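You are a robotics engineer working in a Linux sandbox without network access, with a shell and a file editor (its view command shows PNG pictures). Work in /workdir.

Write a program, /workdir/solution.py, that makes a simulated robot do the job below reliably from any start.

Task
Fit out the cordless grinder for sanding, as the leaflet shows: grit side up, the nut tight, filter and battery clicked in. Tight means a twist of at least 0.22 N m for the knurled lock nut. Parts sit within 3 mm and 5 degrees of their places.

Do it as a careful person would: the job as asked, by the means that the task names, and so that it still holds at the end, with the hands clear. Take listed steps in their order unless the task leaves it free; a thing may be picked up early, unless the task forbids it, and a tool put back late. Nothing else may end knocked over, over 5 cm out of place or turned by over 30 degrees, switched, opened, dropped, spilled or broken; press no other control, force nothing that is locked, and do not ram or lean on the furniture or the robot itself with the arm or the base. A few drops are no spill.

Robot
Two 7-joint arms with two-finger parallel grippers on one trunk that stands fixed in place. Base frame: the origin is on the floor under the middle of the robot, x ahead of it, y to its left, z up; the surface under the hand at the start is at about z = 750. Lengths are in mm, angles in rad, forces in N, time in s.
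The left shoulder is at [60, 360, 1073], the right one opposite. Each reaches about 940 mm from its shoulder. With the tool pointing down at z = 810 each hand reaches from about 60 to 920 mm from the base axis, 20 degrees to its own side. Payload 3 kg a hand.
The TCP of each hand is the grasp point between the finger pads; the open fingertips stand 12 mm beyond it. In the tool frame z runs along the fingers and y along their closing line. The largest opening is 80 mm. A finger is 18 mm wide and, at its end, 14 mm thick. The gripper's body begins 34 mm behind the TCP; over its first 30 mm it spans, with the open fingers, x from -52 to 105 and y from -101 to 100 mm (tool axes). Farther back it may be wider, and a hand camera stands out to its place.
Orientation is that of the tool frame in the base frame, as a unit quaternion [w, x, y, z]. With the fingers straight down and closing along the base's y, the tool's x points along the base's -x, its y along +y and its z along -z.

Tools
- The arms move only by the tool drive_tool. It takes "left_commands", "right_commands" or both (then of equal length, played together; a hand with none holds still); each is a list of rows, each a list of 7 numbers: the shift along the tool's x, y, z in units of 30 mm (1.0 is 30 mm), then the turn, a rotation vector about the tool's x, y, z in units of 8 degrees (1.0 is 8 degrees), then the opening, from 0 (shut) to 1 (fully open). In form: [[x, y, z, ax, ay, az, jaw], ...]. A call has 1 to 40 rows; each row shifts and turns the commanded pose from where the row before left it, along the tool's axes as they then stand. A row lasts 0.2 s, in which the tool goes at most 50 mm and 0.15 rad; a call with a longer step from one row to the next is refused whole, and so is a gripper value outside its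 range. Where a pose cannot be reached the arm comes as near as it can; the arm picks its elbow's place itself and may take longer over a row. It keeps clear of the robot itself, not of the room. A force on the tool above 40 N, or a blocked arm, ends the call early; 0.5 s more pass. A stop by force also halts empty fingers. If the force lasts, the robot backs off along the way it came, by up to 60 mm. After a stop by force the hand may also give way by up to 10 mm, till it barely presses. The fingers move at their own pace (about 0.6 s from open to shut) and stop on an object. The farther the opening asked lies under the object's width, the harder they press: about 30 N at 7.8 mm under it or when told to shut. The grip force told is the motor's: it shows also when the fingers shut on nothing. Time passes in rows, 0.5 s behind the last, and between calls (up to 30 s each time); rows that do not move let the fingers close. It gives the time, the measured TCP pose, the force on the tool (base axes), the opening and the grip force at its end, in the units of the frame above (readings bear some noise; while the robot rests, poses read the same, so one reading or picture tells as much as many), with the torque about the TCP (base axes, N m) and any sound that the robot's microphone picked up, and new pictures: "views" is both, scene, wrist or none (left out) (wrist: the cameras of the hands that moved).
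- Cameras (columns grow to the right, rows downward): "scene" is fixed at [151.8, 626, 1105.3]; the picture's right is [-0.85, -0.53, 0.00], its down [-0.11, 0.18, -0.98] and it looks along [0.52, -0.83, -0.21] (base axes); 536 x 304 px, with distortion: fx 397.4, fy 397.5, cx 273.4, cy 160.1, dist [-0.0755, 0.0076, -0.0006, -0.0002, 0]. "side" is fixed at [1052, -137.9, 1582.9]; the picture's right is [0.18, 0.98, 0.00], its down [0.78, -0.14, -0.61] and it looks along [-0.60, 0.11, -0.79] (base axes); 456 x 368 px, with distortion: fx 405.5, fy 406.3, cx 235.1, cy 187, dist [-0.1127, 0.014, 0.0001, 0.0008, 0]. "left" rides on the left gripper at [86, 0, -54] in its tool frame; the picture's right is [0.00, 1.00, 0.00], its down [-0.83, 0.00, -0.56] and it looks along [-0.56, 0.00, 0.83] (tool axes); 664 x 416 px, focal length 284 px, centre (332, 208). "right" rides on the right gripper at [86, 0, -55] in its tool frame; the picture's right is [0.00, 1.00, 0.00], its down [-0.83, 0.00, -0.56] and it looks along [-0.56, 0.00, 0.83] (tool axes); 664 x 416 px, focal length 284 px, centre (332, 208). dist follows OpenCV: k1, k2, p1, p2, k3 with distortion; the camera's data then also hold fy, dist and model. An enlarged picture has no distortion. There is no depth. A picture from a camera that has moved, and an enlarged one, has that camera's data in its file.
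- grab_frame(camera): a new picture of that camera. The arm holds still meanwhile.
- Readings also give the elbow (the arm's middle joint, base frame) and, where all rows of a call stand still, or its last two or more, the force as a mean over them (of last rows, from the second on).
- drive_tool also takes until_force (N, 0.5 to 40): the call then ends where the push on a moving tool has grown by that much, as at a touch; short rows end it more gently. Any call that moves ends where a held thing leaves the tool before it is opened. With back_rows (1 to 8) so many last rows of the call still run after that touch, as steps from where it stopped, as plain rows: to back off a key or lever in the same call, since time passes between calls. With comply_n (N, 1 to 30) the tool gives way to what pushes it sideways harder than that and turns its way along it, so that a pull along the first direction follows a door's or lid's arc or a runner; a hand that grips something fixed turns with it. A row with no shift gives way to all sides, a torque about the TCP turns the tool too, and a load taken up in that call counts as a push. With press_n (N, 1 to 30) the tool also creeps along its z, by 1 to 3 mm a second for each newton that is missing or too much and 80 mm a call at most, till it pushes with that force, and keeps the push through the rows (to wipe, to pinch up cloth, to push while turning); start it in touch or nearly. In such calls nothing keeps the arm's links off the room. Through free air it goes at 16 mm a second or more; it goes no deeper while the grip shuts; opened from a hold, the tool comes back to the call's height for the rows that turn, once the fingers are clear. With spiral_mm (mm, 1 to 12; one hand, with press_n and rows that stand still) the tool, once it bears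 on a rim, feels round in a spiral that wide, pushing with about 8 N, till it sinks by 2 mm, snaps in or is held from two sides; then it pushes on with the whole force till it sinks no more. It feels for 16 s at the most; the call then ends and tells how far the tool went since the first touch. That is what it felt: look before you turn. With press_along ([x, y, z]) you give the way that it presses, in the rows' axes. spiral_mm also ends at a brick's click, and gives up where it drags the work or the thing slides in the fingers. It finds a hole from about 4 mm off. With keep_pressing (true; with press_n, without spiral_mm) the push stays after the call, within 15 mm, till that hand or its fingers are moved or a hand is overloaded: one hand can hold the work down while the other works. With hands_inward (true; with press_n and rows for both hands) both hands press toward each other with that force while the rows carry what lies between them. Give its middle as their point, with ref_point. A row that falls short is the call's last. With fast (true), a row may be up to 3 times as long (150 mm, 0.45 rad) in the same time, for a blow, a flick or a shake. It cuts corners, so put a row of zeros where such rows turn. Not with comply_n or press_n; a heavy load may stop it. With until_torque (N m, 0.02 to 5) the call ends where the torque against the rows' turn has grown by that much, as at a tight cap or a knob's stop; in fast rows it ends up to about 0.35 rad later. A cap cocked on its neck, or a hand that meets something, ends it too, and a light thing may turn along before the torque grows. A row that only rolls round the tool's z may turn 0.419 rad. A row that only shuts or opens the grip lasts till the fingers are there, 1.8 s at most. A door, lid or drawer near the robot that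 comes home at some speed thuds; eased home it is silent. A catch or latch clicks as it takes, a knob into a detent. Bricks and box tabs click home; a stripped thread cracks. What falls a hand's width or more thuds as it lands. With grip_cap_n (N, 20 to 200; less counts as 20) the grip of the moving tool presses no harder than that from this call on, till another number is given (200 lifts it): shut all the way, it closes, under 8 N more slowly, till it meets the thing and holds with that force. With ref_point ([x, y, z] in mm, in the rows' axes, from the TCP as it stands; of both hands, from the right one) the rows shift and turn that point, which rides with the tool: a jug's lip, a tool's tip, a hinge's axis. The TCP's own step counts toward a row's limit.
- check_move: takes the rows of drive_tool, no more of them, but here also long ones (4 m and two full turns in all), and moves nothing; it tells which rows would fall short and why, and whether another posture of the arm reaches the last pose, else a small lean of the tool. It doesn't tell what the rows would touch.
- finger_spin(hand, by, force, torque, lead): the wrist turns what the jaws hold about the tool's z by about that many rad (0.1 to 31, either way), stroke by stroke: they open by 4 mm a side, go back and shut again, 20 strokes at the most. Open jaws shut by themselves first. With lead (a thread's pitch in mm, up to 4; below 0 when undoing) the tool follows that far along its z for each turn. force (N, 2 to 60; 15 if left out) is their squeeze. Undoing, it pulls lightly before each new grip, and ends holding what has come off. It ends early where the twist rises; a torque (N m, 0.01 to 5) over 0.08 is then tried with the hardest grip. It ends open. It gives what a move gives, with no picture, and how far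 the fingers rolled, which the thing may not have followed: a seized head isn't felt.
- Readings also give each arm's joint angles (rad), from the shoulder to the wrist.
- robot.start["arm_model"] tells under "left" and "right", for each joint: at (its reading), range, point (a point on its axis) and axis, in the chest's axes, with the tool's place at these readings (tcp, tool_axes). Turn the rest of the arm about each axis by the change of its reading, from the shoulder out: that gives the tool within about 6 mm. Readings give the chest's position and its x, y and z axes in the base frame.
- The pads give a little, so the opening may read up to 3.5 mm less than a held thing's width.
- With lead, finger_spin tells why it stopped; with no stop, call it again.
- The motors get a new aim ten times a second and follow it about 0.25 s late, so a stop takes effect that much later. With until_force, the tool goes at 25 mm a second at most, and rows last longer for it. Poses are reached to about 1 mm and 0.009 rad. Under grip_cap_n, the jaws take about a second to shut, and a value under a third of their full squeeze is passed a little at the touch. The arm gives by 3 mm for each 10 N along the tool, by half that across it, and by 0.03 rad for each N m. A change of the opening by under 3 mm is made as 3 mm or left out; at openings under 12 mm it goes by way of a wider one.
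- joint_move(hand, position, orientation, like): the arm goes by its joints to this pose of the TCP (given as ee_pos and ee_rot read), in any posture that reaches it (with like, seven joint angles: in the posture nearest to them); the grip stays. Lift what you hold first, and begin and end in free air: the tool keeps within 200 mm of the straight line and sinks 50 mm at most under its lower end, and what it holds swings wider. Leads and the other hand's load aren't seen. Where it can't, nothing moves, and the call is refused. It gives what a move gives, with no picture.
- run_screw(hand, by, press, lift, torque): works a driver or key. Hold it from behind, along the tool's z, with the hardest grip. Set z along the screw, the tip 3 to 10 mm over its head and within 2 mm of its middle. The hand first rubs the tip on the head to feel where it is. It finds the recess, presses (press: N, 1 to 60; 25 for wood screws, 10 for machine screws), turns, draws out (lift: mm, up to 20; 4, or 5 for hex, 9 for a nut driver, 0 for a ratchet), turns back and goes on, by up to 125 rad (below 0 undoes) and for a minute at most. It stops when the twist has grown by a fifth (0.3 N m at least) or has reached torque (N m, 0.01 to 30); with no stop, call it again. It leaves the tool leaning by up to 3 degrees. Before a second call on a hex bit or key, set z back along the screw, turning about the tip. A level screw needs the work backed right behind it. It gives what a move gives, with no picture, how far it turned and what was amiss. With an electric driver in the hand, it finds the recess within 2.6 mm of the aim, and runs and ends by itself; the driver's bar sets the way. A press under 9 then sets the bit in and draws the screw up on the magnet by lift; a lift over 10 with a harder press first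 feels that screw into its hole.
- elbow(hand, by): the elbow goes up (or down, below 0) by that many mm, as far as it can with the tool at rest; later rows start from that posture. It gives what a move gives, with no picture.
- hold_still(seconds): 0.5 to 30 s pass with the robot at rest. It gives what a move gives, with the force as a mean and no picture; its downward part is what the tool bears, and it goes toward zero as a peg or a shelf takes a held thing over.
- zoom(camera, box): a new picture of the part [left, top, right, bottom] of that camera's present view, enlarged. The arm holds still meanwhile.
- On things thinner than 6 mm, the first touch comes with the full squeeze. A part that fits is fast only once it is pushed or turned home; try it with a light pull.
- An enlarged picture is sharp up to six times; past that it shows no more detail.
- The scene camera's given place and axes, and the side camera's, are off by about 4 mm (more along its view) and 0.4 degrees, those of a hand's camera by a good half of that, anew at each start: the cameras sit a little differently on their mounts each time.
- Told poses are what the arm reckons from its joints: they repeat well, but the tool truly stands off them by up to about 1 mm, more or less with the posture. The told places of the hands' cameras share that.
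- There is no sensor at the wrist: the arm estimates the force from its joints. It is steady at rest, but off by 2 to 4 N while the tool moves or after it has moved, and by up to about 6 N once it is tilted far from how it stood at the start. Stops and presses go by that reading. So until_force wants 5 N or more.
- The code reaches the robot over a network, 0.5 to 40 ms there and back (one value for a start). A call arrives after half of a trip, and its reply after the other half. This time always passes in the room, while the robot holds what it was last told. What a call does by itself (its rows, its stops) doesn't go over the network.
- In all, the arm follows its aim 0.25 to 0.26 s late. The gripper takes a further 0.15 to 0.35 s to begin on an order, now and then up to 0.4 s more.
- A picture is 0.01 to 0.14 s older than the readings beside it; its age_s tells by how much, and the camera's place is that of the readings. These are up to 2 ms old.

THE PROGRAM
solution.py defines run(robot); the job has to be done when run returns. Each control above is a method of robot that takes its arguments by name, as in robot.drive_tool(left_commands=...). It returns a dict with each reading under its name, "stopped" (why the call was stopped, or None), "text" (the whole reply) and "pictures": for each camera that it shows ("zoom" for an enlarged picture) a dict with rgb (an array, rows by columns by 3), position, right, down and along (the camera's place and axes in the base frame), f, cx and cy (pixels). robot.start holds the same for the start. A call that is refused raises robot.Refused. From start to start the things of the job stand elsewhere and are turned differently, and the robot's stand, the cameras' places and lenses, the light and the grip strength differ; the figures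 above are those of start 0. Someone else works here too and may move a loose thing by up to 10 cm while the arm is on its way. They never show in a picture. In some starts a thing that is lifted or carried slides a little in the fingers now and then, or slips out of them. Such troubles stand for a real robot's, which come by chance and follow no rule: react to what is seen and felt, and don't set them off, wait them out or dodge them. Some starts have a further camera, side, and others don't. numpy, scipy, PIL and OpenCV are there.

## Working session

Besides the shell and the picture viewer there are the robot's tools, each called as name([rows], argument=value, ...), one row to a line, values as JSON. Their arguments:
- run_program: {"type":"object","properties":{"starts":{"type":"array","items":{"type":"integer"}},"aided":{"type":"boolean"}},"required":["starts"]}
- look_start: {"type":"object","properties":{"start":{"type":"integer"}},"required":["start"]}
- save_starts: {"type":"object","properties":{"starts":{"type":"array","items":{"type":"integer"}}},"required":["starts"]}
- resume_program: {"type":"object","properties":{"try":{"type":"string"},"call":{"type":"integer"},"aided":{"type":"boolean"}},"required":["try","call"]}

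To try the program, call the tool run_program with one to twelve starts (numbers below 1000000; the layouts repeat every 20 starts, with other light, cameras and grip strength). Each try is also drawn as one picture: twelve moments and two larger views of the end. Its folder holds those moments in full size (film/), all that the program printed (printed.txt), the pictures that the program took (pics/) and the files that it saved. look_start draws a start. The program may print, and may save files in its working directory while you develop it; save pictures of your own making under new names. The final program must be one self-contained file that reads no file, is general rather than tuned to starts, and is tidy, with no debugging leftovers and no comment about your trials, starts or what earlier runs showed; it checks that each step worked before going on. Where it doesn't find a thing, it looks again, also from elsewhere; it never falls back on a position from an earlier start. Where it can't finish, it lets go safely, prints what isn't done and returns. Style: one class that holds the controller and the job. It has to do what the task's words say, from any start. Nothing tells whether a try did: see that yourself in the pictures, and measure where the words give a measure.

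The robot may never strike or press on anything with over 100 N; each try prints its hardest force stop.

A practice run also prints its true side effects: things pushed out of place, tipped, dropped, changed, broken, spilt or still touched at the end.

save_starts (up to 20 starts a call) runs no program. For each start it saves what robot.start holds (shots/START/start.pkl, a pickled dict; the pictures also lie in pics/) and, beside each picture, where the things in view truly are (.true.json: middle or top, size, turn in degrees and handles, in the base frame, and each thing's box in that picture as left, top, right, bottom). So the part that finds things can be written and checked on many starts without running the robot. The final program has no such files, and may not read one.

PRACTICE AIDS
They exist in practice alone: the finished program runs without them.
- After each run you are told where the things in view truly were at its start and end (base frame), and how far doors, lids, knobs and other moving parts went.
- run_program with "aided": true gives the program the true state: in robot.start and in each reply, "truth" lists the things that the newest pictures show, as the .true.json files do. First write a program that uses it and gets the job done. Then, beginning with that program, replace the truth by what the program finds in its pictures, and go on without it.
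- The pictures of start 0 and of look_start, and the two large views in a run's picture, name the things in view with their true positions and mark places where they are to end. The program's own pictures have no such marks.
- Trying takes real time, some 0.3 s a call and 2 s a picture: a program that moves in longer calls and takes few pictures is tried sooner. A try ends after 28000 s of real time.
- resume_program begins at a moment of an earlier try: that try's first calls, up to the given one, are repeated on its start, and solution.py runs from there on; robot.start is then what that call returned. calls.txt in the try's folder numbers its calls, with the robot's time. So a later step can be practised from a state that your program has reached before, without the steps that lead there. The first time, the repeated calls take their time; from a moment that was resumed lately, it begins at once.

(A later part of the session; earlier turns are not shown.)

```bash
cd /workdir && ls && wc -l src/* && cat src/a_geom.py && cat src/b_models.py && cat /tmp/o2.txt | head -60
```

```text
dev
pics
runs
shots
solution.py
src
start0
tools
  216 src/a_geom.py
  152 src/b_models.py
  327 src/c_vision.py
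  105 src/d_plan.py
  750 src/e_job.py
 1550 total
"""Fit out a cordless grinder for sanding: guard, flange, pad, disc, nut, filter, battery.

Things are small solid models.  Their edges are fitted to the pictures of the hand
cameras to find them, and their volumes are used to plan grips that touch nothing else.
Poses are 4 x 4 matrices; lengths are in mm and angles in degrees.
"""
import itertools
from types import SimpleNamespace as Record

import cv2
import numpy as np
from scipy.spatial.transform import Rotation

# ---------------------------------------------------------------- poses

X, Y, Z = np.eye(3)


def unit(v):
    return v / np.maximum(np.linalg.norm(v, axis=-1, keepdims=True), 1e-9)


def frame(origin=(0, 0, 0), axes=np.eye(3)):
    pose = np.eye(4)
    pose[:3, :3], pose[:3, 3] = axes, origin
    return pose


def turn(axis, degrees):
    return frame(axes=Rotation.from_rotvec(np.radians(degrees) * np.asarray(axis)).as_matrix())


def inverse(pose):
    return frame(-pose[:3, 3] @ pose[:3, :3], pose[:3, :3].T)


def apply(pose, points):
    return np.asarray(points, float) @ pose[:3, :3].T + pose[:3, 3]


def about(point, motion):
    """The motion with its turn taken about the point."""
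    return frame(point) @ motion @ frame(-np.asarray(point, float))


def rotvec(pose):
    return Rotation.from_matrix(pose[:3, :3]).as_rotvec(degrees=True)


def angle(a, b):
    return float(np.degrees(np.arccos(np.clip(unit(a) @ unit(b), -1, 1))))


def swing(a, b):
    """The shortest turn that takes direction a to direction b."""
    return turn(unit(np.cross(a, b) + 1e-8 * np.cross(a, (1, 2, 3))), angle(a, b))


def gap(a, b):
    """Distance and angle between two poses."""
    return np.linalg.norm(a[:3, 3] - b[:3, 3]), np.linalg.norm(rotvec(inverse(a) @ b))


def blend(a, b, share):
    return frame(share * (b[:3, 3] - a[:3, 3])) @ a @ turn(rotvec(inverse(a) @ b), share)


def subdivide(poses, step, turn_step):
    """The poses after the first, with more in between where a step would be too long."""
    path = []
    for a, b in zip(poses, poses[1:]):
        way, sweep = gap(a, b)
        count = max(1, int(np.ceil(max(way / step, sweep / turn_step))))
        path += [blend(a, b, (i + 1) / count) for i in range(count)]
    return path


# ---------------------------------------------------------------- solids

def box(x, y, z, bevel=0.0, drawn=True):
    """A box; a single number stands for a span to both sides.  Only drawn solids have edges."""
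    spans = np.array([(-s, s) if np.isscalar(s) else s for s in (x, y, z)], float)
    half = (spans[:, 1] - spans[:, 0]) / 2
    return Record(centre=spans.mean(1), half=half, radii=None, bevel=bevel, drawn=drawn)


def ring(radii, z, at=(0, 0), arc=180, bevel=0.0, drawn=True):
    """An upright cylinder or tube that spans arc degrees to both sides of +y."""
    inner, outer = (-radii, radii) if np.isscalar(radii) else radii
    return Record(centre=np.array([*at, np.mean(z)]), radii=(inner, outer), arc=np.radians(arc),
                  half=np.array([outer, outer, (z[1] - z[0]) / 2]), bevel=bevel, drawn=drawn)


def mirrored(solid, axis=0):
    twin = Record(**vars(solid))
    twin.centre = solid.centre * np.where(np.arange(3) == axis, -1, 1)
    return [solid, twin]


def distance(solid, points):
    """Signed distance of points from a solid."""
    x, y, z = (points[..., i] - solid.centre[i] for i in range(3))
    if solid.radii is None:
        a, b = np.abs(x) - solid.half[0], np.abs(y) - solid.half[1]
    else:
        radius = np.hypot(x, y)
        a, b = np.maximum(solid.radii[0] - radius, radius - solid.radii[1]), -99.0
        if solid.arc < 3.1:
            b = radius * np.sin(np.clip(np.abs(np.arctan2(x, y)) - solid.arc, -1.57, 1.57))
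    a, b, c = a + solid.bevel, b + solid.bevel, np.abs(z) - solid.half[2] + solid.bevel
    outside = np.sqrt(np.maximum(a, 0) ** 2 + np.maximum(b, 0) ** 2 + np.maximum(c, 0) ** 2)
    return outside + np.minimum(np.maximum(np.maximum(a, b), c), 0) - solid.bevel


def hidden(solids, eye, points):
    """Which points the solids hide from the eye."""
    length = np.linalg.norm(eye - points, axis=1)
    rays = (eye - points) / length[:, None] + 1e-9
    result = np.zeros(len(points), bool)
    for solid in solids:
        offset = points - solid.centre
        nearest = offset - np.minimum((offset * rays).sum(1), 0)[:, None] * rays
        pick = np.flatnonzero(~result & ((nearest ** 2).sum(1) < solid.half @ solid.half))
        if not len(pick):
            continue
        o, d = offset[pick], rays[pick]
        axes = (0, 1, 2) if solid.radii is None else (2,)
        cuts = [(side * solid.half[i] - o[:, i]) / d[:, i] for i in axes for side in (-1, 1)]
        for radius in solid.radii or ():
            a, b = (d[:, :2] ** 2).sum(1), (o[:, :2] * d[:, :2]).sum(1)
            root = np.sqrt(np.maximum(b * b - a * ((o[:, :2] ** 2).sum(1) - radius ** 2), 0))
            cuts += [(-b - root) / a, (-b + root) / a]
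        cuts = np.sort(np.clip(cuts, 0, length[pick]), axis=0)
        between = points[pick] + (cuts[1:] + cuts[:-1])[..., None] / 2 * d
        result[pick] = (distance(solid, between) < -0.25).any(0)
    return result


def spread(low, high, spacing):
    """Evenly spaced values inside a span."""
    count = max(1, int(round((high - low) / spacing)))
    return low + (np.arange(count) + 0.5) * (high - low) / count


def edge_samples(solid, spacing):
    """Rows of: a point on an edge, the normals of the two faces there, the edge's radius."""
    rows, half = [], solid.half
    if solid.radii is None:
        for i, s, t in itertools.product(range(3), (-1, 1), (-1, 1)):
            along, one, two = np.roll(np.eye(3), -i, axis=0) * [[1], [s], [t]]
            reach = half[i] - solid.bevel
            if reach > 1:
                rows += [(a * along + half * (one + two), one, two)
                         for a in spread(-reach, reach, max(spacing, reach / 25))]
    else:
        for radius, side in zip(solid.radii, (-1, 1)):
            for a in spread(-solid.arc, solid.arc, min(spacing / radius, 0.4)) if radius > 0 else ():
                out = np.array([np.sin(a), np.cos(a), 0])
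                rows += [(radius * out + s * half[2] * Z, side * out, s * Z) for s in (-1, 1)]
        for end in (-1, 1) if solid.arc < 3.1 else ():
            out = np.array([end * np.sin(solid.arc), np.cos(solid.arc), 0])
            face = end * np.cross(out, Z)
            for radius, s in zip(solid.radii, (-1, 1)):
                rows += [(radius * out + z * Z, face, s * out) for z in spread(-half[2], half[2], spacing)]
                rows += [(r * out + s * half[2] * Z, face, s * Z) for r in spread(*solid.radii, spacing)]
    return np.array([[*(solid.centre + p), *one, *two, solid.bevel] for p, one, two in rows])


def surface_samples(solid, spacing):
    """Points all over a solid's surface."""
    def steps(low, high, size):
        return np.linspace(low, high, int(np.ceil((high - low) / size)) + 1)
    if solid.radii is None:
        grid = np.stack(np.meshgrid(*[steps(-h, h, spacing) for h in solid.half]), -1).reshape(-1, 3)
        grid = grid[(np.abs(grid) > solid.half - 1e-6).any(1)]
        core = np.clip(grid, solid.bevel - solid.half, solid.half - solid.bevel)
        return solid.centre + core + solid.bevel * unit(grid - core)
    points = solid.centre + np.array([
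        (r * np.sin(a), r * np.cos(a), z) for r in steps(max(solid.radii[0], 1), solid.radii[1], spacing)
        for a in steps(-solid.arc, solid.arc, spacing / r) for z in steps(-solid.half[2], solid.half[2], spacing)])
    return points[distance(solid, points) > -0.01]


def shape(solids, spacing=2.5, rough=0.5, by_rim=False, **traits):
    """A thing made of solids, whose true edges lie within rough of the model's."""
    drawn = [solid for solid in solids if solid.drawn]
    skin = np.vstack([surface_samples(s, max(6.0, s.half.max() / 10)) for s in solids])
    barrels = [[*(s.centre + z * Z), side * s.radii[1]] for s in drawn if s.radii and s.arc > 3.1 for side in (-1, 1)
               for z in spread(s.bevel - s.half[2], s.half[2] - s.bevel, min(spacing, 2))]
    return Record(solids=solids, skin=skin, middle=(skin.min(0) + skin.max(0)) / 2, rough=rough, by_rim=by_rim,
                  edges=np.vstack([edge_samples(s, spacing) for s in drawn]),
                  barrels=np.reshape(barrels, (-1, 4)), **traits)


def outline(edges, eye):
    """For the edges that face the eye: point, outward normal across the view, whether on the rim."""
    point, one, two, bevel = edges[:, :3], edges[:, 3:6], edges[:, 6:9], edges[:, 9:]
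    sight = unit(eye - point)
    first, second = (one * sight).sum(1) > 0, (two * sight).sum(1) > 0
    across, rim = np.cross(np.cross(one, two), sight), first ^ second
    keep = (rim | (first & (bevel[:, 0] < 3))) & (np.linalg.norm(across, axis=1) > 0.3)
    across = unit(across) * np.where((across * (one + two)).sum(1) < 0, -1, 1)[:, None]
    point = point + bevel * (np.where(rim[:, None], across, unit(one + two)) - one - two)
    return point[keep], across[keep], rim[keep]


def barrel_outline(barrels, eye):
    """The same for the sides of upright cylinders, from rows of a point on the axis and a signed radius."""
    sight, radius = (eye - barrels[:, :3]) * (1, 1, 0), np.abs(barrels[:, 3:])
    toward = np.minimum(radius / (np.linalg.norm(sight, axis=1, keepdims=True) + 1e-9), 1)
    across = toward * unit(sight) + np.sign(barrels[:, 3:]) * np.sqrt(1 - toward ** 2) * np.cross(Z, unit(sight))
    point = barrels[:, :3] + radius * across
    keep = (toward[:, 0] < 1) & (np.abs(unit(eye - point)[:, 2]) < 0.9)
    return point[keep], across[keep], keep[keep]


# ---------------------------------------------------------------- the things of the job

def tint(hue, saturation, value=(0.08, 9)):
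    """A test for pixels of a colour, on white-balanced HSV."""
    def test(hsv):
        h, s, v = np.moveaxis(hsv, -1, 0)
        return (((h - hue[0]) % 360 <= hue[1] - hue[0]) & (s >= saturation[0]) & (s <= saturation[1])
                & (v >= value[0]) & (v <= value[1]))
    return test


def grey(value):
    green, plain = tint((75, 175), (0.065, 1), (0.2, 9)), tint((0, 360), (0, 0.33), value)
    return lambda hsv: plain(hsv) & ~green(hsv)


# The kit's frame: on the board's top under the spindle, y along the grinder to its battery, z up.
BENCH_Z = 750
BOARD = box((-130, 360), (-205, 395), (-18, 0), 0.5)
DISC_POST, PAD_POST = np.array([110, 45, 36]), np.array([110, 180, 28])
SPINDLE_TOP, POST_RADIUS, RIM_RADIUS = 119, 12.9, 49.9
RIM_DEPTH = 13  # how far the fingers reach over the rim of the pad and of the disc
SPINDLE = shape([ring(4.1, (112, SPINDLE_TOP)), ring(4.8, (80, 116), bevel=0.5)], spacing=0.8, rough=0.3)
KIT = shape([
    BOARD, *SPINDLE.solids, ring(20, (70, 84), bevel=2.5), ring(29, (66, 71.7), bevel=1),
    box(3.5, (-25, -19), (70, 82), 0.7),                                             # key
    ring(31, (12, 66), bevel=5, drawn=False), box(27, (0, 56), (14, 69), 9, drawn=False),
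    box(27.9, (38, 200), (14, 70), 9), box(7.1, (81, 119), (69, 70.3)),              # body, label
    box((-33, -27), (80, 108), (34, 52), drawn=False),                               # switch
    box(17.7, (123, 127), (68, 72.7), 1.5), box(17.7, (173, 177), (68, 72.7), 1.5),  # filter's ribs
    box(29, (189.8, 200.2), (11, 72), 2), box(28.9, (198, 250), (10, 16), 1),        # battery's seat
    *mirrored(box((15.6, 26), (199, 207), (16, 68), 0.8)),
    *mirrored(box((29.6, 44), (-4, 29.6), (0, 44), 0.5)),                            # cradle
    *mirrored(box((29.6, 44), (175, 199), (0, 44), 0.5)),
    box(20, (-46, -32.8), (0, 52), 0.5), box(24, (250.8, 262), (0, 15), 0.5),
    ring(POST_RADIUS, (0, 36), DISC_POST[:2]), ring(4, (36, 43), DISC_POST[:2], drawn=False),
    ring(POST_RADIUS, (0, 28), PAD_POST[:2]), ring(4, (28, 36), PAD_POST[:2], drawn=False),
    box((83, 127), (340, 360), (0, 7.5), 0.5),                                       # guard's rest
], spacing=4)
PURPLE = tint((262, 345), (0.11, 1), (0.15, 9))
PURPLE_MIDDLE = np.array([0, 110, 60])
LEAFLET = shape([box((0, 120), 210, (0, 328))], spacing=50)
LEAFLET_POSE = frame((163, 95, 2)) @ turn(Y, 35)

# Edges of a finger as its hand's camera sees them; y counts from the face of the pad.
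FINGER_EDGES = np.array([
    [(8.75, 9.6, -4.5), (8.75, 9.6, 8.5)], [(8.75, 14.55, -4.5), (8.75, 14.55, 8.5)],
    [(8.2, 0.5, 10.45), (8.2, 13.5, 10.45)], [(-8.75, 0.5, -5.3), (-8.75, 7.5, -5.3)],
    [(8, 8.45, -5.3), (-8, 8.45, -5.3)], [(8.75, 16.3, -6), (8.75, 25, -19)],
    [(-8.75, 0, -4.8), (-8.75, 0, 1)]])


def finger_solids(opening, margin=0.0):
    """The two fingers in the tool frame."""
    side = opening / 2
    return [*mirrored(box(8.8 + margin, (side - margin, side + 14.6 + margin), (-5.5 - margin, 12 + margin)), 1),
            *mirrored(box(10 + margin, (side + 8, side + 21 + margin), (-15, -5)), 1),
            *mirrored(box(10.5 + margin, (side + 12, side + 26.5 + margin), (-36, -14)), 1)]


# The rest of the hand: body, wrist, counterweight, camera and its bracket.
HAND = Record(solids=[
    box(21, 101, (-95, -34), 5), box(28, 99, (-160, -85), 8), ring(34, (-112, -80)), ring(46, (-190, -108)),
    box((-52, -21), 17, (-83, -46)), box((68, 105), 15, (-84, -46), 8), box((21, 70), 7, (-98, -64))])
HAND_SKIN = np.vstack([surface_samples(solid, 6 if solid.centre[2] > -70 else 14) for solid in HAND.solids])
FINGER_SKIN = np.vstack([surface_samples(solid, 5) for solid in finger_solids(0.01)])
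CAMERA = frame((86, 0, -54.5), np.column_stack([Y, (-0.827, 0, -0.562), (-0.562, 0, 0.827)]))
DOWN, LEVEL = turn(Y, 180), frame(axes=np.column_stack([Y, Z, X]))
TIP, HEEL = 12.3, -5.3  # where a finger's pad ends and begins along the tool's z


def finger_skin(opening):
    return FINGER_SKIN + np.sign(FINGER_SKIN) * Y * opening / 2


def grips(point, yaws, tilts, width, cost=0.0, fitting_tilt=45):
    """Grips in a part's frame whose fingertips reach down to a point, tilted about the closing line.

    Those tilted by more than fitting_tilt only serve to set the part down for another grip.
    """
    found = []
    for yaw, tilt in itertools.product(yaws, tilts):
        share = np.clip(tilt / 45, -1, 1)
        rise = 8.8 * (1 - abs(share)) * abs(np.sin(np.radians(tilt)))
        pose = frame(point + rise * Z) @ turn(Z, yaw) @ DOWN @ turn(Y, tilt) @ frame((8.8 * share, 0, -TIP))
        found.append(Record(pose=pose, width=width, cost=cost + abs(tilt) / 10, fits=abs(tilt) <= fitting_tilt))
    return found


def rim_grip(part, lift, slope, play=0.0):
    """A grip on the -x rim of a flat round part, in the frame of its post's top.

    The lower finger has tipped the part by lift about the post's far edge, the fingers
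    point down by slope, and the upper one stands off the part by play.
    """
    skew = np.radians(slope - lift)
    width = RIM_DEPTH * np.tan(skew) + (part.thickness + play) / np.cos(skew)
    rim = apply(about(POST_RADIUS * X, turn(Y, lift)), (-RIM_RADIUS, 0, part.underside))
    return Record(pose=frame(rim) @ turn(Y, slope) @ LEVEL @ frame((0, width / 2, RIM_DEPTH - TIP)), width=width)


# rests: how a part lies on a flat top; leans: how it may tip over an edge;
# period: the turn about its z after which it looks the same (0 for round parts);
# seat: its place in the kit's frame; entry: how far above that it first meets the grinder.
FLAT, EITHER_FACE, ANY_LEAN = [np.eye(4)], [np.eye(4), turn(X, 180)], range(10, 81, 10)
ANY_FACE = [turn(X, a) for a in (0, 90, 180, 270)] + [turn(Y, 90), turn(Y, -90)]
ALL_ROUND, TILTS = range(0, 360, 15), range(-45, 46, 15)
ORANGE = tint((15, 36), (0.42, 1), (0.15, 9))
GRIT, BACKING = tint((-10, 24), (0.15, 0.8)), tint((195, 235), (0.17, 0.7))
GUARD = shape(
    [ring((20.5, 23.9), (0, 9.8), arc=166.7), ring((23.8, 54.1), (8, 9.5), arc=90),
     ring((54.1, 56), (8, 33.6), arc=90)],
    name="guard", colour=grey((0, 0.78)), rests=[turn(X, a) for a in (0, -13, -90, 180)], leans=(12, 24), period=360,
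    seat=frame((0, 0, 72)), entry=12,
    grips=[grip for yaw in range(-60, 61, 20) for grip in
           grips(apply(turn(Z, yaw), (0, 55, 14)), (yaw, yaw + 180), (-20, 0, 20), 4, abs(yaw) / 40)])
GUARD_PIVOT = np.array([0, 24, 72])  # the rear edge of the seated guard's ring, about which it may tip
GUARD_BACK = np.array([0, 56, 33.6])  # the top of its wall's middle
PROP = frame((0, 8.8, 4)) @ turn(Z, -90) @ DOWN
RING_GRIP = frame((0, -1, 86)) @ turn(X, 6) @ frame(axes=np.column_stack([Z, X, Y])) @ frame(-TIP * Z)
FLANGE = shape(
    [ring((5.2, 15), (-4.5, 4.5), bevel=0.8)], 1.5,
    name="flange", colour=tint((39, 66), (0.15, 1)), rests=FLAT, leans=ANY_LEAN, period=0,
    seat=frame((0, 0, 88.5)), entry=35, grips=grips(-3.3 * Z, ALL_ROUND, TILTS, 30, fitting_tilt=0))
PAD = shape(
    [ring((5.2, RIM_RADIUS), (10, 14), bevel=0.8), ring((5.2, 15), (0, 3), bevel=0.5),
     *(ring((5.2, radius), (z, 10.5), drawn=False) for radius, z in ((22, 4), (31, 6), (40, 8)))],
    name="backing pad", colour=grey((0, 0.95)), rests=EITHER_FACE, leans=ANY_LEAN, period=0,
    seat=frame((0, 0, 93)), entry=26, by_rim=True, underside=10, thickness=4)
DISC = shape(
    [ring((5.6, RIM_RADIUS), (0, 1.5))],
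    name="fibre disc", colour=lambda hsv: GRIT(hsv) | BACKING(hsv), rests=FLAT, leans=ANY_LEAN, period=0,
    seat=frame((0, 0, 107)), entry=12, by_rim=True, underside=0, thickness=1.5)
NUT = shape(
    [ring((5.3, 17.4), (-6, 6), bevel=0.3)], 1.5, rough=1.1,
    name="lock nut", colour=grey((0.1, 9)), rests=FLAT, leans=ANY_LEAN, period=0,
    seat=frame((0, 0, 114.5)), entry=10.5, grips=grips(-4.3 * Z, ALL_ROUND, TILTS, 36, fitting_tilt=0))
FILTER = shape(
    [box(32, 22, (34.5, 36.5), 0.5), *mirrored(box((29.7, 32), 22, (0, 36), 0.5)), box(4, 15, (35, 49), 1.2)],
    name="filter", colour=ORANGE, rests=ANY_FACE + [turn(Y, 156), turn(Y, 204)], leans=(20,), period=180,
    seat=frame((0, 150, 38.2)), entry=32, grips=grips(37.7 * Z, (-90, 90), TILTS, 8, fitting_tilt=30))
BATTERY = shape(
    [box(28, 21, 38, 1.5), box(15, (-27, -18), (-38, 14), 1.5), box(13, (20, 21.2), (17, 31))],
    name="battery", colour=grey((0, 0.78)), rests=ANY_FACE, leans=(11, 22), period=360,
    button=np.array([(x, 21.6, z) for x in (-9, 0, 9) for z in (21, 24, 27)]),
    seat=frame((0, 229, 54)), entry=56,
    grips=(grips(10 * Z, (-90, 90), range(-75, 76, 15), 56, fitting_tilt=0)
           + grips(15.5 * Z, (0, 180), range(-75, 76, 15), 43, 2, fitting_tilt=-1)))
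PARTS = [GUARD, FLANGE, PAD, DISC, NUT, FILTER, BATTERY]
FASTENED = [NUT.name, FILTER.name, BATTERY.name]
```

```bash
cd /workdir && cat src/c_vision.py
```

```text
# ---------------------------------------------------------------- pictures

def make_view(picture, tool, opening, offset=np.eye(4), mount=np.eye(4), white=200.0):
    """A picture with its camera; offset and mount are how far the arm and the camera stand off their told poses."""
    told = frame(picture["position"], np.column_stack([picture[k] for k in ("right", "down", "along")]))
    camera = offset @ told @ mount
    rgb = np.asarray(picture["rgb"], np.float32)
    tone = cv2.GaussianBlur(np.sqrt(rgb + 10), (0, 0), 0.8)
    hsv = cv2.cvtColor(cv2.GaussianBlur(rgb / np.float32(white), (0, 0), 1.2), cv2.COLOR_RGB2HSV)
    return Record(rgb=rgb, tone=tone, hsv=hsv, camera=camera, eye=camera[:3, 3], f=picture["f"],
                  centre=np.array([picture["cx"], picture["cy"]]) - 0.5, size=np.array(rgb.shape[1::-1]),
                  grain=max(0.05, np.percentile(np.linalg.norm(np.diff(tone, axis=1), axis=2), 40)),
                  tool=tool, opening=opening)


def project(view, points):
    """Pixels of points, and the mm that one pixel spans there."""
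    local = (points - view.eye) @ view.camera[:3, :3]
    scale = np.maximum(local[..., 2], 1.0) / view.f
    return local[..., :2] / scale[..., None] + view.centre, scale


def in_sight(view, points, things):
    """Which points lie in the picture with no finger and none of the (shape, pose) things before them."""
    pixels, _ = project(view, points)
    seen = ((pixels > 4) & (pixels < view.size - 5)).all(1)
    for solids, pose in [(finger_solids(view.opening, 1.0), view.tool)] + [(s.solids, p) for s, p in things]:
        back = inverse(pose)
        seen[seen] = ~hidden(solids, apply(back, view.eye), apply(back, points[seen]))
    return seen


def sample(image, pixels):
    grid = pixels.astype(np.float32).reshape(len(pixels), -1, 2)
    values = cv2.remap(image, grid, None, cv2.INTER_LINEAR, borderMode=cv2.BORDER_REPLICATE)
    return values.reshape(pixels.shape[:-1] + image.shape[2:])


def picture_normals(view, across):
    """Normals in the picture of the edges whose planes of sight have these normals."""
    return unit((across @ view.camera[:3, :3])[..., :2])


def match_edges(view, points, across, reach):
    """For each model edge point, the plane of sight of the picture's edge within reach, and its strength."""
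    pixels, scale = project(view, points)
    normal = picture_normals(view, across)
    span = np.maximum(reach / scale, 2.0)
    step = 0.5 if span.max() < 12 else 1.0
    steps = step * np.arange(-int(span.max() / step) - 3, int(span.max() / step) + 4)
    line = pixels[:, None] + steps[:, None] * normal[:, None]
    along = (normal[:, ::-1] * (1, -1))[:, None]
    profile = np.mean([sample(view.tone, line + k * along) for k in (-2.4, -1.2, 0, 1.2, 2.4)], 0)
    slope = np.linalg.norm(np.gradient(profile, step, axis=1), axis=2) / view.grain
    before, here, after = slope[:, :-2], slope[:, 1:-1], slope[:, 2:]
    off = steps[1:-1] / span[:, None]
    merit = (here >= before) * (here > after) * (np.abs(off) < 1) * here / (here + 6) * np.exp(-off ** 2)
    pick = np.arange(len(points)), merit.argmax(1)
    bend = np.minimum(before[pick] - 2 * here[pick] + after[pick], -1e-6)
    shift = steps[1:-1][pick[1]] + step * np.clip(0.5 * (before[pick] - after[pick]) / bend, -0.5, 0.5)
    place = ((pixels - view.centre) * normal).sum(1) + shift
    planes = unit(np.column_stack([normal, -place / view.f])) @ view.camera[:3, :3].T
    return planes, np.clip((here[pick] - slope.min(1) - 0.8) / 2.5, 0, 1) * (merit[pick] > 0), scale


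def visible_edges(thing, pose, view, others):
    eye = apply(inverse(pose), view.eye)
    points, across, rim = map(np.concatenate, zip(outline(thing.edges, eye), barrel_outline(thing.barrels, eye)))
    points, across = apply(pose, points), across @ pose[:3, :3].T
    seen = in_sight(view, points, [(thing, pose)] + others)
    return points[seen], across[seen], rim[seen]


def fit(thing, pose, views, others, slack, reaches=(4, 2.5, 1.5, 1, 0.7), edges=visible_edges, axes=np.eye(3)):
    """Refine a pose so that the thing's edges lie on those in the views.

    slack is how far the pose is expected to be off: along the three axes and about them.
    Gives the pose, the share of the visible edges that were met, and how many were visible.
    """
    both = np.kron(np.eye(2), axes)
    firmness = both / np.r_[slack[:3], np.radians(slack[3:])] ** 2 @ both.T
    moved = np.zeros(6)
    for reach in reaches:
        found = []
        for view in views:
            points, across, rim = edges(thing, pose, view, others)
            if len(points):
                planes, strength, scale = match_edges(view, points, across, reach)
                found.append((apply(inverse(pose), points), planes, planes @ view.eye,
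                              strength, scale, np.where(rim, 1.0, 0.4)))
        if not found:
            return Record(pose=pose, support=0.0, count=0)
        points, planes, levels, strength, scale, worth = map(np.concatenate, zip(*found))
        for _ in range(4):
            middle, placed = apply(pose, thing.middle), apply(pose, points)
            miss = (placed * planes).sum(1) - levels
            weight = strength * worth / (0.2 + 2 * scale ** 2)
            weight /= (1 + (miss / np.maximum(reach / 2.5, scale)) ** 2) ** 2
            slope = np.hstack([planes, np.cross(placed - middle, planes)])
            step = -np.linalg.solve(slope.T * weight @ slope + firmness, slope.T * weight @ miss + firmness @ moved)
            pose = frame(step[:3]) @ about(middle, turn(step[3:], np.degrees(1))) @ pose
            moved += step
    met = np.sqrt(strength) * np.exp(-(miss / (thing.rough + scale)) ** 2)
    return Record(pose=pose, support=float(met @ worth / worth.sum()), count=len(met))


def edge_distances(view):
    """For each of eight edge directions, how many pixels each pixel lies from such an edge."""
    if not hasattr(view, "distances"):
        dx, dy = (cv2.Sobel(view.tone, -1, *order) / (8 * view.grain) for order in ((1, 0), (0, 1)))
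        xx, xy, yy = (cv2.GaussianBlur((a * b).sum(2), (0, 0), 0.6) for a, b in ((dx, dx), (dx, dy), (dy, dy)))
        direction = np.arctan2(2 * xy, xx - yy) / 2
        strength = 20 * np.sqrt(np.hypot(xx - yy, 2 * xy))
        strength = np.maximum(strength - cv2.medianBlur(np.uint8(np.minimum(strength, 255)), 11), 0)
        edges = cv2.Canny((strength * np.cos(direction)).astype(np.int16),
                          (strength * np.sin(direction)).astype(np.int16), 20, 50, L2gradient=True) > 0
        view.distances = np.array([
            cv2.distanceTransform(np.uint8(~(edges & (np.cos(2 * direction - k * np.pi / 4) > 0.7))), cv2.DIST_L2, 3)
            for k in range(8)])
        view.distances[:, [0, -1]] = view.distances[:, :, [0, -1]] = 99
    return view.distances


def edge_scores(view, edges, shifts, tolerance, most=90):
    """How well the model's edges lie on the picture's for each shift of them, from 0 to 1."""
    points, across, rim = (column[::len(column) // most + 1] for column in edges)
    if not len(points):
        return np.zeros(len(shifts))
    normal = picture_normals(view, across)
    kind = np.round(np.arctan2(normal[:, 1], normal[:, 0]) * 8 / np.pi).astype(int) % 8
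    pixels, scale = project(view, points + shifts[:, None])
    column, row = np.moveaxis(np.clip(pixels + 0.5, 0, view.size - 1).astype(int), -1, 0)
    miss = np.minimum(edge_distances(view)[kind, row, column], 99) * scale
    worth = np.where(rim, 1.0, 0.5)
    return np.exp(-(miss / (tolerance + 0.5 * scale)) ** 2) @ worth / worth.sum()


def grid(reach, step, height=0):
    """Shifts on a square grid, on several levels if a height is given."""
    side, levels = np.arange(-reach, reach + 0.01, step), np.arange(-height, height + 0.01, step)
    return np.stack(np.meshgrid(side, side, levels), -1).reshape(-1, 3)


def finger_edges(_thing, pose, view, _others):
    ends = FINGER_EDGES + view.opening / 2 * Y
    ends = apply(pose, np.vstack([ends, ends * (1, -1, 1)]))
    points = np.vstack([np.linspace(a, b, 16) for a, b in ends])
    across = unit(np.cross(np.repeat(ends[:, 1] - ends[:, 0], 16, axis=0), view.eye - points))
    return points, across, np.ones(len(points), bool)


def find_mount(view):
    """How far a hand's camera stands off its told pose, from where it sees the open fingers."""
    shifts = grid(8, 0.8, 8) @ view.tool[:3, :3].T
    scores = edge_scores(view, finger_edges(None, view.tool, view, None), shifts, 0.6)
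    found = fit(Record(middle=np.zeros(3), rough=0.5), frame(shifts[scores.argmax()]) @ view.tool, [view], None,
                (3, 3, 3, 0.2, 0.2, 0.2), (1.2, 0.8, 0.6), finger_edges)
    return inverse(view.camera) @ view.tool @ inverse(found.pose) @ view.camera, found.support


def white_of(view):
    """The colour that the pale bench has in this view."""
    pixels = view.rgb[::3, ::3].reshape(-1, 3)
    low, high = np.percentile(pixels.min(1), (88, 98))
    return np.median(pixels[(pixels.min(1) >= low) & (pixels.min(1) <= high)], axis=0)


def colour_share(colour, points, views, others):
    """The share of the points in sight that show the colour, or None if none is in sight."""
    hits = []
    for view in views:
        column, row = project(view, points[in_sight(view, points, others)])[0].round().astype(int).T
        hits += list(colour(view.hsv[row, column]))
    return float(np.mean(hits)) if hits else None


def contrast(thing, pose, view, others):
    """How much the thing's colour differs from that around it."""
    points, across, rim = visible_edges(thing, pose, view, others)
    inside = apply(pose, thing.skin)
    inside, around = inside[in_sight(view, inside, others)], (points + 4 * across)[rim]
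    if not (len(inside) and len(around)):
        return 0.0
    inside, around = (sample(view.tone, project(view, group)[0]) for group in (inside, around))
    return np.median(np.linalg.norm(around - np.median(inside, axis=0), axis=1))


def share_in_sight(thing, pose, view, others):
    return in_sight(view, apply(pose, thing.skin), others).mean()


def rate(thing, found, views, others):
    """Add to a fit its merit: edges met, in the right colours.  The disc's colour tells which face shows."""
    found.merit = found.support * min(1.0, found.count / 30)
    slant = angle(views[0].eye - found.pose[:3, 3], found.pose[:3, 2])
    if hasattr(thing, "colour") and not (thing.by_rim and 80 < slant < 100):
        skin = apply(found.pose, thing.skin)
        share = colour_share(thing.colour, skin, views, others) or 0
        if thing is DISC and share and (colour_share(GRIT, skin, views, others) > share / 2) != (slant < 90):
            found.pose = found.pose @ about(thing.middle, turn(X, 180))
        found.merit *= min(1.0, 0.3 + 1.4 * share)
        found.merit *= min(1.0, 0.5 + 0.8 * contrast(thing, found.pose, views[0], others))
    if hasattr(thing, "button"):
        facing = [v for v in views if angle(v.eye - found.pose[:3, 3], found.pose[:3, 1]) < 72]
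        share = colour_share(ORANGE, apply(found.pose, thing.button), facing, others)
        found.merit *= 1.0 if share is None else 0.75 + 0.3 * share
    return found


def best_pose(thing, guesses, views, others, slack, tolerance, tries=6, axes=np.eye(3)):
    """Score (pose, shifts) guesses coarsely, refine the most promising ones and give the best."""
    stride = len(thing.edges) // 250 * 2 + 1
    sparse = Record(edges=thing.edges[::stride], barrels=thing.barrels[::stride], solids=thing.solids)
    ranked = []
    for pose, shifts in guesses:
        scores = sum(edge_scores(view, visible_edges(sparse, pose, view, []), shifts, tolerance) for view in views)
        for _ in range(3):
            peak = shifts[scores.argmax()]
            ranked.append((scores.max(), frame(peak) @ pose))
            scores[np.abs(shifts - peak).max(1) < 1.5 * tolerance] = 0
    ranked.sort(key=lambda entry: -entry[0])
    reaches = np.geomspace(1.6 * tolerance, 0.7, 6)
    fits = [fit(thing, pose, views, others, slack, reaches, axes=axes) for _, pose in ranked[:tries]]
    return best(rate(thing, found, views, others) for found in fits)


def best(fits):
    return max(fits, key=lambda found: found.merit)


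def polish(thing, found, views, others, slack, axes=np.eye(3)):
    """Try for a clearly better fit from poses that are turned a little either way."""
    for degrees, axis in itertools.product((-16, 16, -8, 8, -8, 8), axes.T[:3 if thing.period else 2]):
        turned = about(apply(found.pose, thing.middle), turn(axis, degrees)) @ found.pose
        other = fit(thing, turned, views, others, slack, (5, 4, 3, 2, 1.5, 1, 0.7), axes=axes)
        if rate(thing, other, views, others).merit > found.merit + 0.03:
            found = other
    return found


def find_kit(views):
    """The kit's pose, searched about the largest purple patch."""
    patches = []
    for view in views:
        mask = cv2.morphologyEx(np.uint8(PURPLE(view.hsv)), cv2.MORPH_OPEN, np.ones((3, 3)))
        _, _, stats, middles = cv2.connectedComponentsWithStats(cv2.dilate(mask, np.ones((7, 7))))
        for area, pixel in zip(stats[1:, 4], middles[1:]):
            ray = view.camera[:3, :3] @ np.r_[(pixel - view.centre) / view.f, 1]
            patches.append((area, view.eye + ray * (BENCH_Z + 18 + PURPLE_MIDDLE[2] - view.eye[2]) / ray[2]))
    if not patches:
        return Record(merit=0.0)
    place = max(patches, key=lambda patch: patch[0])[1]
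    guesses = [(frame(place) @ turn(Z, yaw) @ frame(-PURPLE_MIDDLE), grid(48, 4, 4)) for yaw in range(0, 360, 4)]
    return best_pose(KIT, guesses, views, [], (10, 10, 10, 0.05, 0.05, 5), 4, tries=3)


def relief(kit, things):
    """A function that tells how high the bench and the things on it are at points of the kit's frame."""
    def cell(points):
        x, y = (np.clip(points[..., i] / 3 + 200.5, 0, 449).astype(int) for i in (0, 1))
        return x, y

    heights = np.full((450, 450), -18, np.float32)
    for thing, pose in things:
        if not hasattr(thing, "fine_skin"):
            thing.fine_skin = np.vstack([surface_samples(solid, 3) for solid in thing.solids])
        points = apply(inverse(kit) @ pose, thing.fine_skin)
        np.maximum.at(heights, cell(points), np.float32(points[:, 2]))
    heights = cv2.morphologyEx(heights, cv2.MORPH_CLOSE, np.ones((3, 3)))
    return lambda points: heights[cell(points)]


def resting_guesses(thing, kit, ground, spot, reach, step):
    """The ways in which a part can lie near a spot of the kit's frame: leaning where that lowers it."""
    skin = thing.skin[::len(thing.skin) // (900 if thing.by_rim else 300) * 2 + 1]
    around = ground(spot + grid(reach + np.ptp(skin, axis=0).max() / 2, 3))
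    leans = [np.eye(4)] + [turn(turn(Z, way)[:3, 0], lean) for lean in thing.leans if np.ptp(around) > 4
                           for way in range(0, 360, 15 if thing.by_rim else 45 if thing.period else 30)]
    flat = grid(reach, step)
    for rest, yaw in itertools.product(thing.rests, range(0, thing.period or 1, 15)):
        poses = frame(spot * (1, 1, 0)) @ leans @ turn(Z, yaw) @ rest @ frame(-thing.middle)
        heights = np.array([(ground(points + flat[:, None]) - points[:, 2]).max(1)
                            for points in (apply(pose, skin) for pose in poses)])
        lowest = heights <= np.minimum(heights.min(0) + (0 if thing.period else np.ptp(skin) / 20), heights[0] - 2)
        lowest[0] = True
        for pose, height, keep in zip(poses, heights, lowest):
            if keep.any():
                yield kit @ frame(height[keep].mean() * Z) @ pose, (
                    flat[keep] + (height[keep] - height[keep].mean())[:, None] * Z) @ kit[:3, :3].T


def likely_spots(thing, kit, ground, view, others, most, near=None):
    """Spots of the kit's frame where the view shows the part's colour on nothing that is known."""
    cell, size = 4, np.ptp(thing.skin, axis=0)
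    cells = np.stack(np.meshgrid(np.arange(-290, 230, cell), np.arange(-270, 550, cell), 0.0), -1)[:, :, 0]
    cells[..., 2] = ground(cells) + size.min() / 2 + 1
    points = apply(kit, cells.reshape(-1, 3))
    shown = in_sight(view, points, others)
    column, row = project(view, points[shown])[0].round().astype(int).T
    near_edges = (edge_distances(view)[:, row, column] < 0.6 * size.max()).mean(0)
    plan = np.uint8(15 * sample(view.tone, project(view, apply(kit, cells))[0]))
    behind = cv2.medianBlur(plan, int(1.3 * size.max() / cell) * 2 + 1)
    chance = np.minimum(np.linalg.norm(np.float32(plan) - behind, axis=2) / 20, 1).ravel() ** 2 * shown
    chance[shown] *= thing.colour(view.hsv[row, column]) * near_edges ** 2
    chance = cv2.GaussianBlur(chance.reshape(cells.shape[:2]), (0, 0), size.max() / 4.5 / cell)
    chance /= 1 + (np.maximum(distance(BOARD, cells * (1, 1, 0)), 0) / 160) ** 2
    if near is not None:
        chance /= np.sqrt(1 + ((cells - near)[..., :2] ** 2).sum(2) / 100 ** 2)
    spots = []
    while len(spots) < most and chance.max() > 0.05:
        spots.append(cells.reshape(-1, 3)[chance.argmax()])
        chance[np.abs(cells - spots[-1])[..., :2].max(-1) < 34] = 0
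    return spots


def find_resting(thing, kit, grounds, spot, views, others, reach, tries=4):
    """The best pose of a part that lies within reach of a spot."""
    step = 2 if np.ptp(thing.skin) < 50 else 4
    around = spot + grid(reach + np.ptp(thing.skin) / 2, 3)
    grounds = {ground(around).tobytes(): ground for ground in grounds}.values()
    guesses = (guess for ground in grounds for guess in resting_guesses(thing, kit, ground, spot, reach, step))
    found = best_pose(thing, guesses, views, others, (5, 5, 1.5, 1, 1, 10), 0.75 * step, tries)
    if room(apply(found.pose, thing.skin), others) < -4 or share_in_sight(thing, found.pose, views[0], others) < 0.6:
        found.merit *= 0.5
    return found
```

```bash
cd /workdir && cat src/d_plan.py
```

```text
# ---------------------------------------------------------------- room and reach

SIDES = {"left": 1, "right": -1}
OTHER = {"left": "right", "right": "left"}
REST_JOINTS = [0.0, -0.6, 0.0, 2.4, 0.0, 1.3, 0.0]
# The bench, and the room that the hand leaves to other people's things beside the board.
BENCH = Record(solids=[box((-500, 450), (-300, 1200), (-60, -18)), box((-130, 300), (532, 1200), (-18, 86)),
                       box((-110, 300), (660, 1200), (-18, 270))])
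# Where to look for loose parts, and where on the board one may be set down.
LOOKOUTS = [(20, 370, 0), (-20, -90, 0), (-60, 120, 0)]
SPARE_PLACES = [(-92, y, 0) for y in range(40, 350, 60)] + [
    (-30, 325, 0), (30, 325, 0), (90, 280, 0), (60, 260, 0), (-60, -160, 0), (0, -160, 0)]
SURE, LIKELY = 0.82, 0.6   # merits of a fit: enough to find a part, enough to confirm a known one
STAND_OFF = 45             # how far behind a grip the hand stops to look
SPARE = 14                 # how much wider than a part the fingers open about it
ATTEMPTS = 5
PITCH, TIGHT = 1.5, 0.3    # the spindle's thread, and the torque for the nut in N m
FREE_RUN = 2040            # how far the nut surely turns before it meets the disc
ROLL_RANGE = (-3.3, 1.7)   # where the wrist's last joint may stand, in rad
FEELERS = [(0, 0, 0)] + [apply(turn(Z, 137.5 * k), 0.55 * np.sqrt(k) * X) for k in range(1, 12)]


def room(points, things, limit=25.0):
    """The least distance from the points to the (shape, pose) things, up to a limit."""
    for thing, pose in things:
        local = apply(inverse(pose), points)
        low, high = local.min(0), local.max(0)
        for solid in thing.solids:
            reach = solid.half + max(limit, 0)
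            if (low < solid.centre + reach).all() and (high > solid.centre - reach).all():
                near = local[local[:, 2] < solid.centre[2] + reach[2]]
                limit = min(limit, distance(solid, near).min())
    return limit


def arm_posture(hand, tool):
    """Roughly where the wrist's joints and the elbow stand for a tool pose, and the wrist's angles."""
    shoulder = np.array([60, 360 * SIDES[hand], 1073])
    along, wrist = tool[:3, 2], apply(tool, (0, 0, -207))
    joint = wrist
    for _ in range(3):
        span, line = np.linalg.norm(joint - shoulder), unit(joint - shoulder)
        ahead = np.clip((span ** 2 + 327 ** 2 - 393 ** 2) / (2 * span), -326, 326)
        elbow = shoulder + ahead * line + np.sqrt(327 ** 2 - ahead ** 2) * unit(Z - line[2] * line)
        back = unit(np.cross(along, np.cross(elbow - wrist, along)))
        joint = wrist + 88 * back
    roll = SIDES[hand] * np.degrees(np.arctan2(back @ tool[:3, 1], back @ tool[:3, 0]))
    return Record(span=np.linalg.norm(joint - shoulder), roll=(roll + 225) % 360 - 225,
                  bend=np.degrees(np.arctan2((elbow - joint) @ back, (joint - elbow) @ along)),
                  links=np.array([wrist, wrist - 35 * along, joint, joint + 65 * np.cross(along, back),
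                                  0.7 * joint + 0.3 * elbow, 0.35 * joint + 0.65 * elbow, elbow]))


def strain(hand, tool):
    """How awkward a tool pose is for an arm; infinite where it is out of reach."""
    arm = arm_posture(hand, tool)
    if not (250 < arm.span < 712 and -195 < arm.roll < 105 and -15 < arm.bend < 165):
        return np.inf
    return (max(0, arm.span - 660) / 10 + max(0, 25 - arm.bend) / 5
            + max(0, abs(arm.roll + 45) - 120) / 10 + abs(arm.roll) / 200)


def seats_of(part):
    """The poses in which a part sits rightly on the grinder, as targets that cost nothing."""
    return [(part.seat @ turn(Z, yaw), 0) for yaw in range(0, 360, part.period or 15)]


def even_roll(hand, poses):
    """A way through the poses on which the wrist rolls evenly from its first angle to its last."""
    way = [poses[0]] + subdivide(poses, 120, 30)
    rolls = np.array([arm_posture(hand, pose).roll for pose in way])
    excess = rolls - np.linspace(rolls[0], rolls[-1], len(way))
    return [pose @ turn(Z, SIDES[hand] * degrees) for pose, degrees in zip(way, excess)]


def fingers_down(tool):
    return about(tool[:3, 3], swing(tool[:3, 2], -Z)) @ tool


def routes(hand, start, goal):
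    """Groups of ways between two poses; a way has up to three legs: up, across and down.

    On later ones the fingers point down in between, which keeps the wrist off its stops.  The last are drawn by lot.
    """
    def route(between, rises):
        way = even_roll(hand, [frame(rise * Z) @ pose for pose, rise in zip([start, *between, goal], rises)])
        return [way[:1], way[1:], [goal]]

    half, dice = blend(start, goal, 0.5), np.random.default_rng(0)
    yield [[[goal]]]
    for back, between in itertools.product((0, 80), (
            [half], [fingers_down(half)], [fingers_down(start), fingers_down(goal)])):
        heights = np.array([start, *between, goal])[:, 2, 3]
        yield (route(frame(-back * X) @ between, heights.max() + extra - heights) for extra in (0, 25, 50, 80, 120, 180))
    for size in np.repeat([100, 150, 200, 250], 4):
        yield (route([frame(dice.uniform(-0.7, 0.7, 3) * (size, size, 0)) @ blend(half, fingers_down(half), share)],
                     dice.uniform(0, size, 3)) for share in np.linspace(0, 1, 15))


def aim(target, way, lean, yaw):
    """The tool pose whose camera looks at a point from this far, leaning from straight down toward yaw."""
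    upright = turn(Z, yaw) @ turn(Y, 34 - lean) @ DOWN
    return frame(target - apply(upright @ CAMERA, way * Z)) @ upright
```

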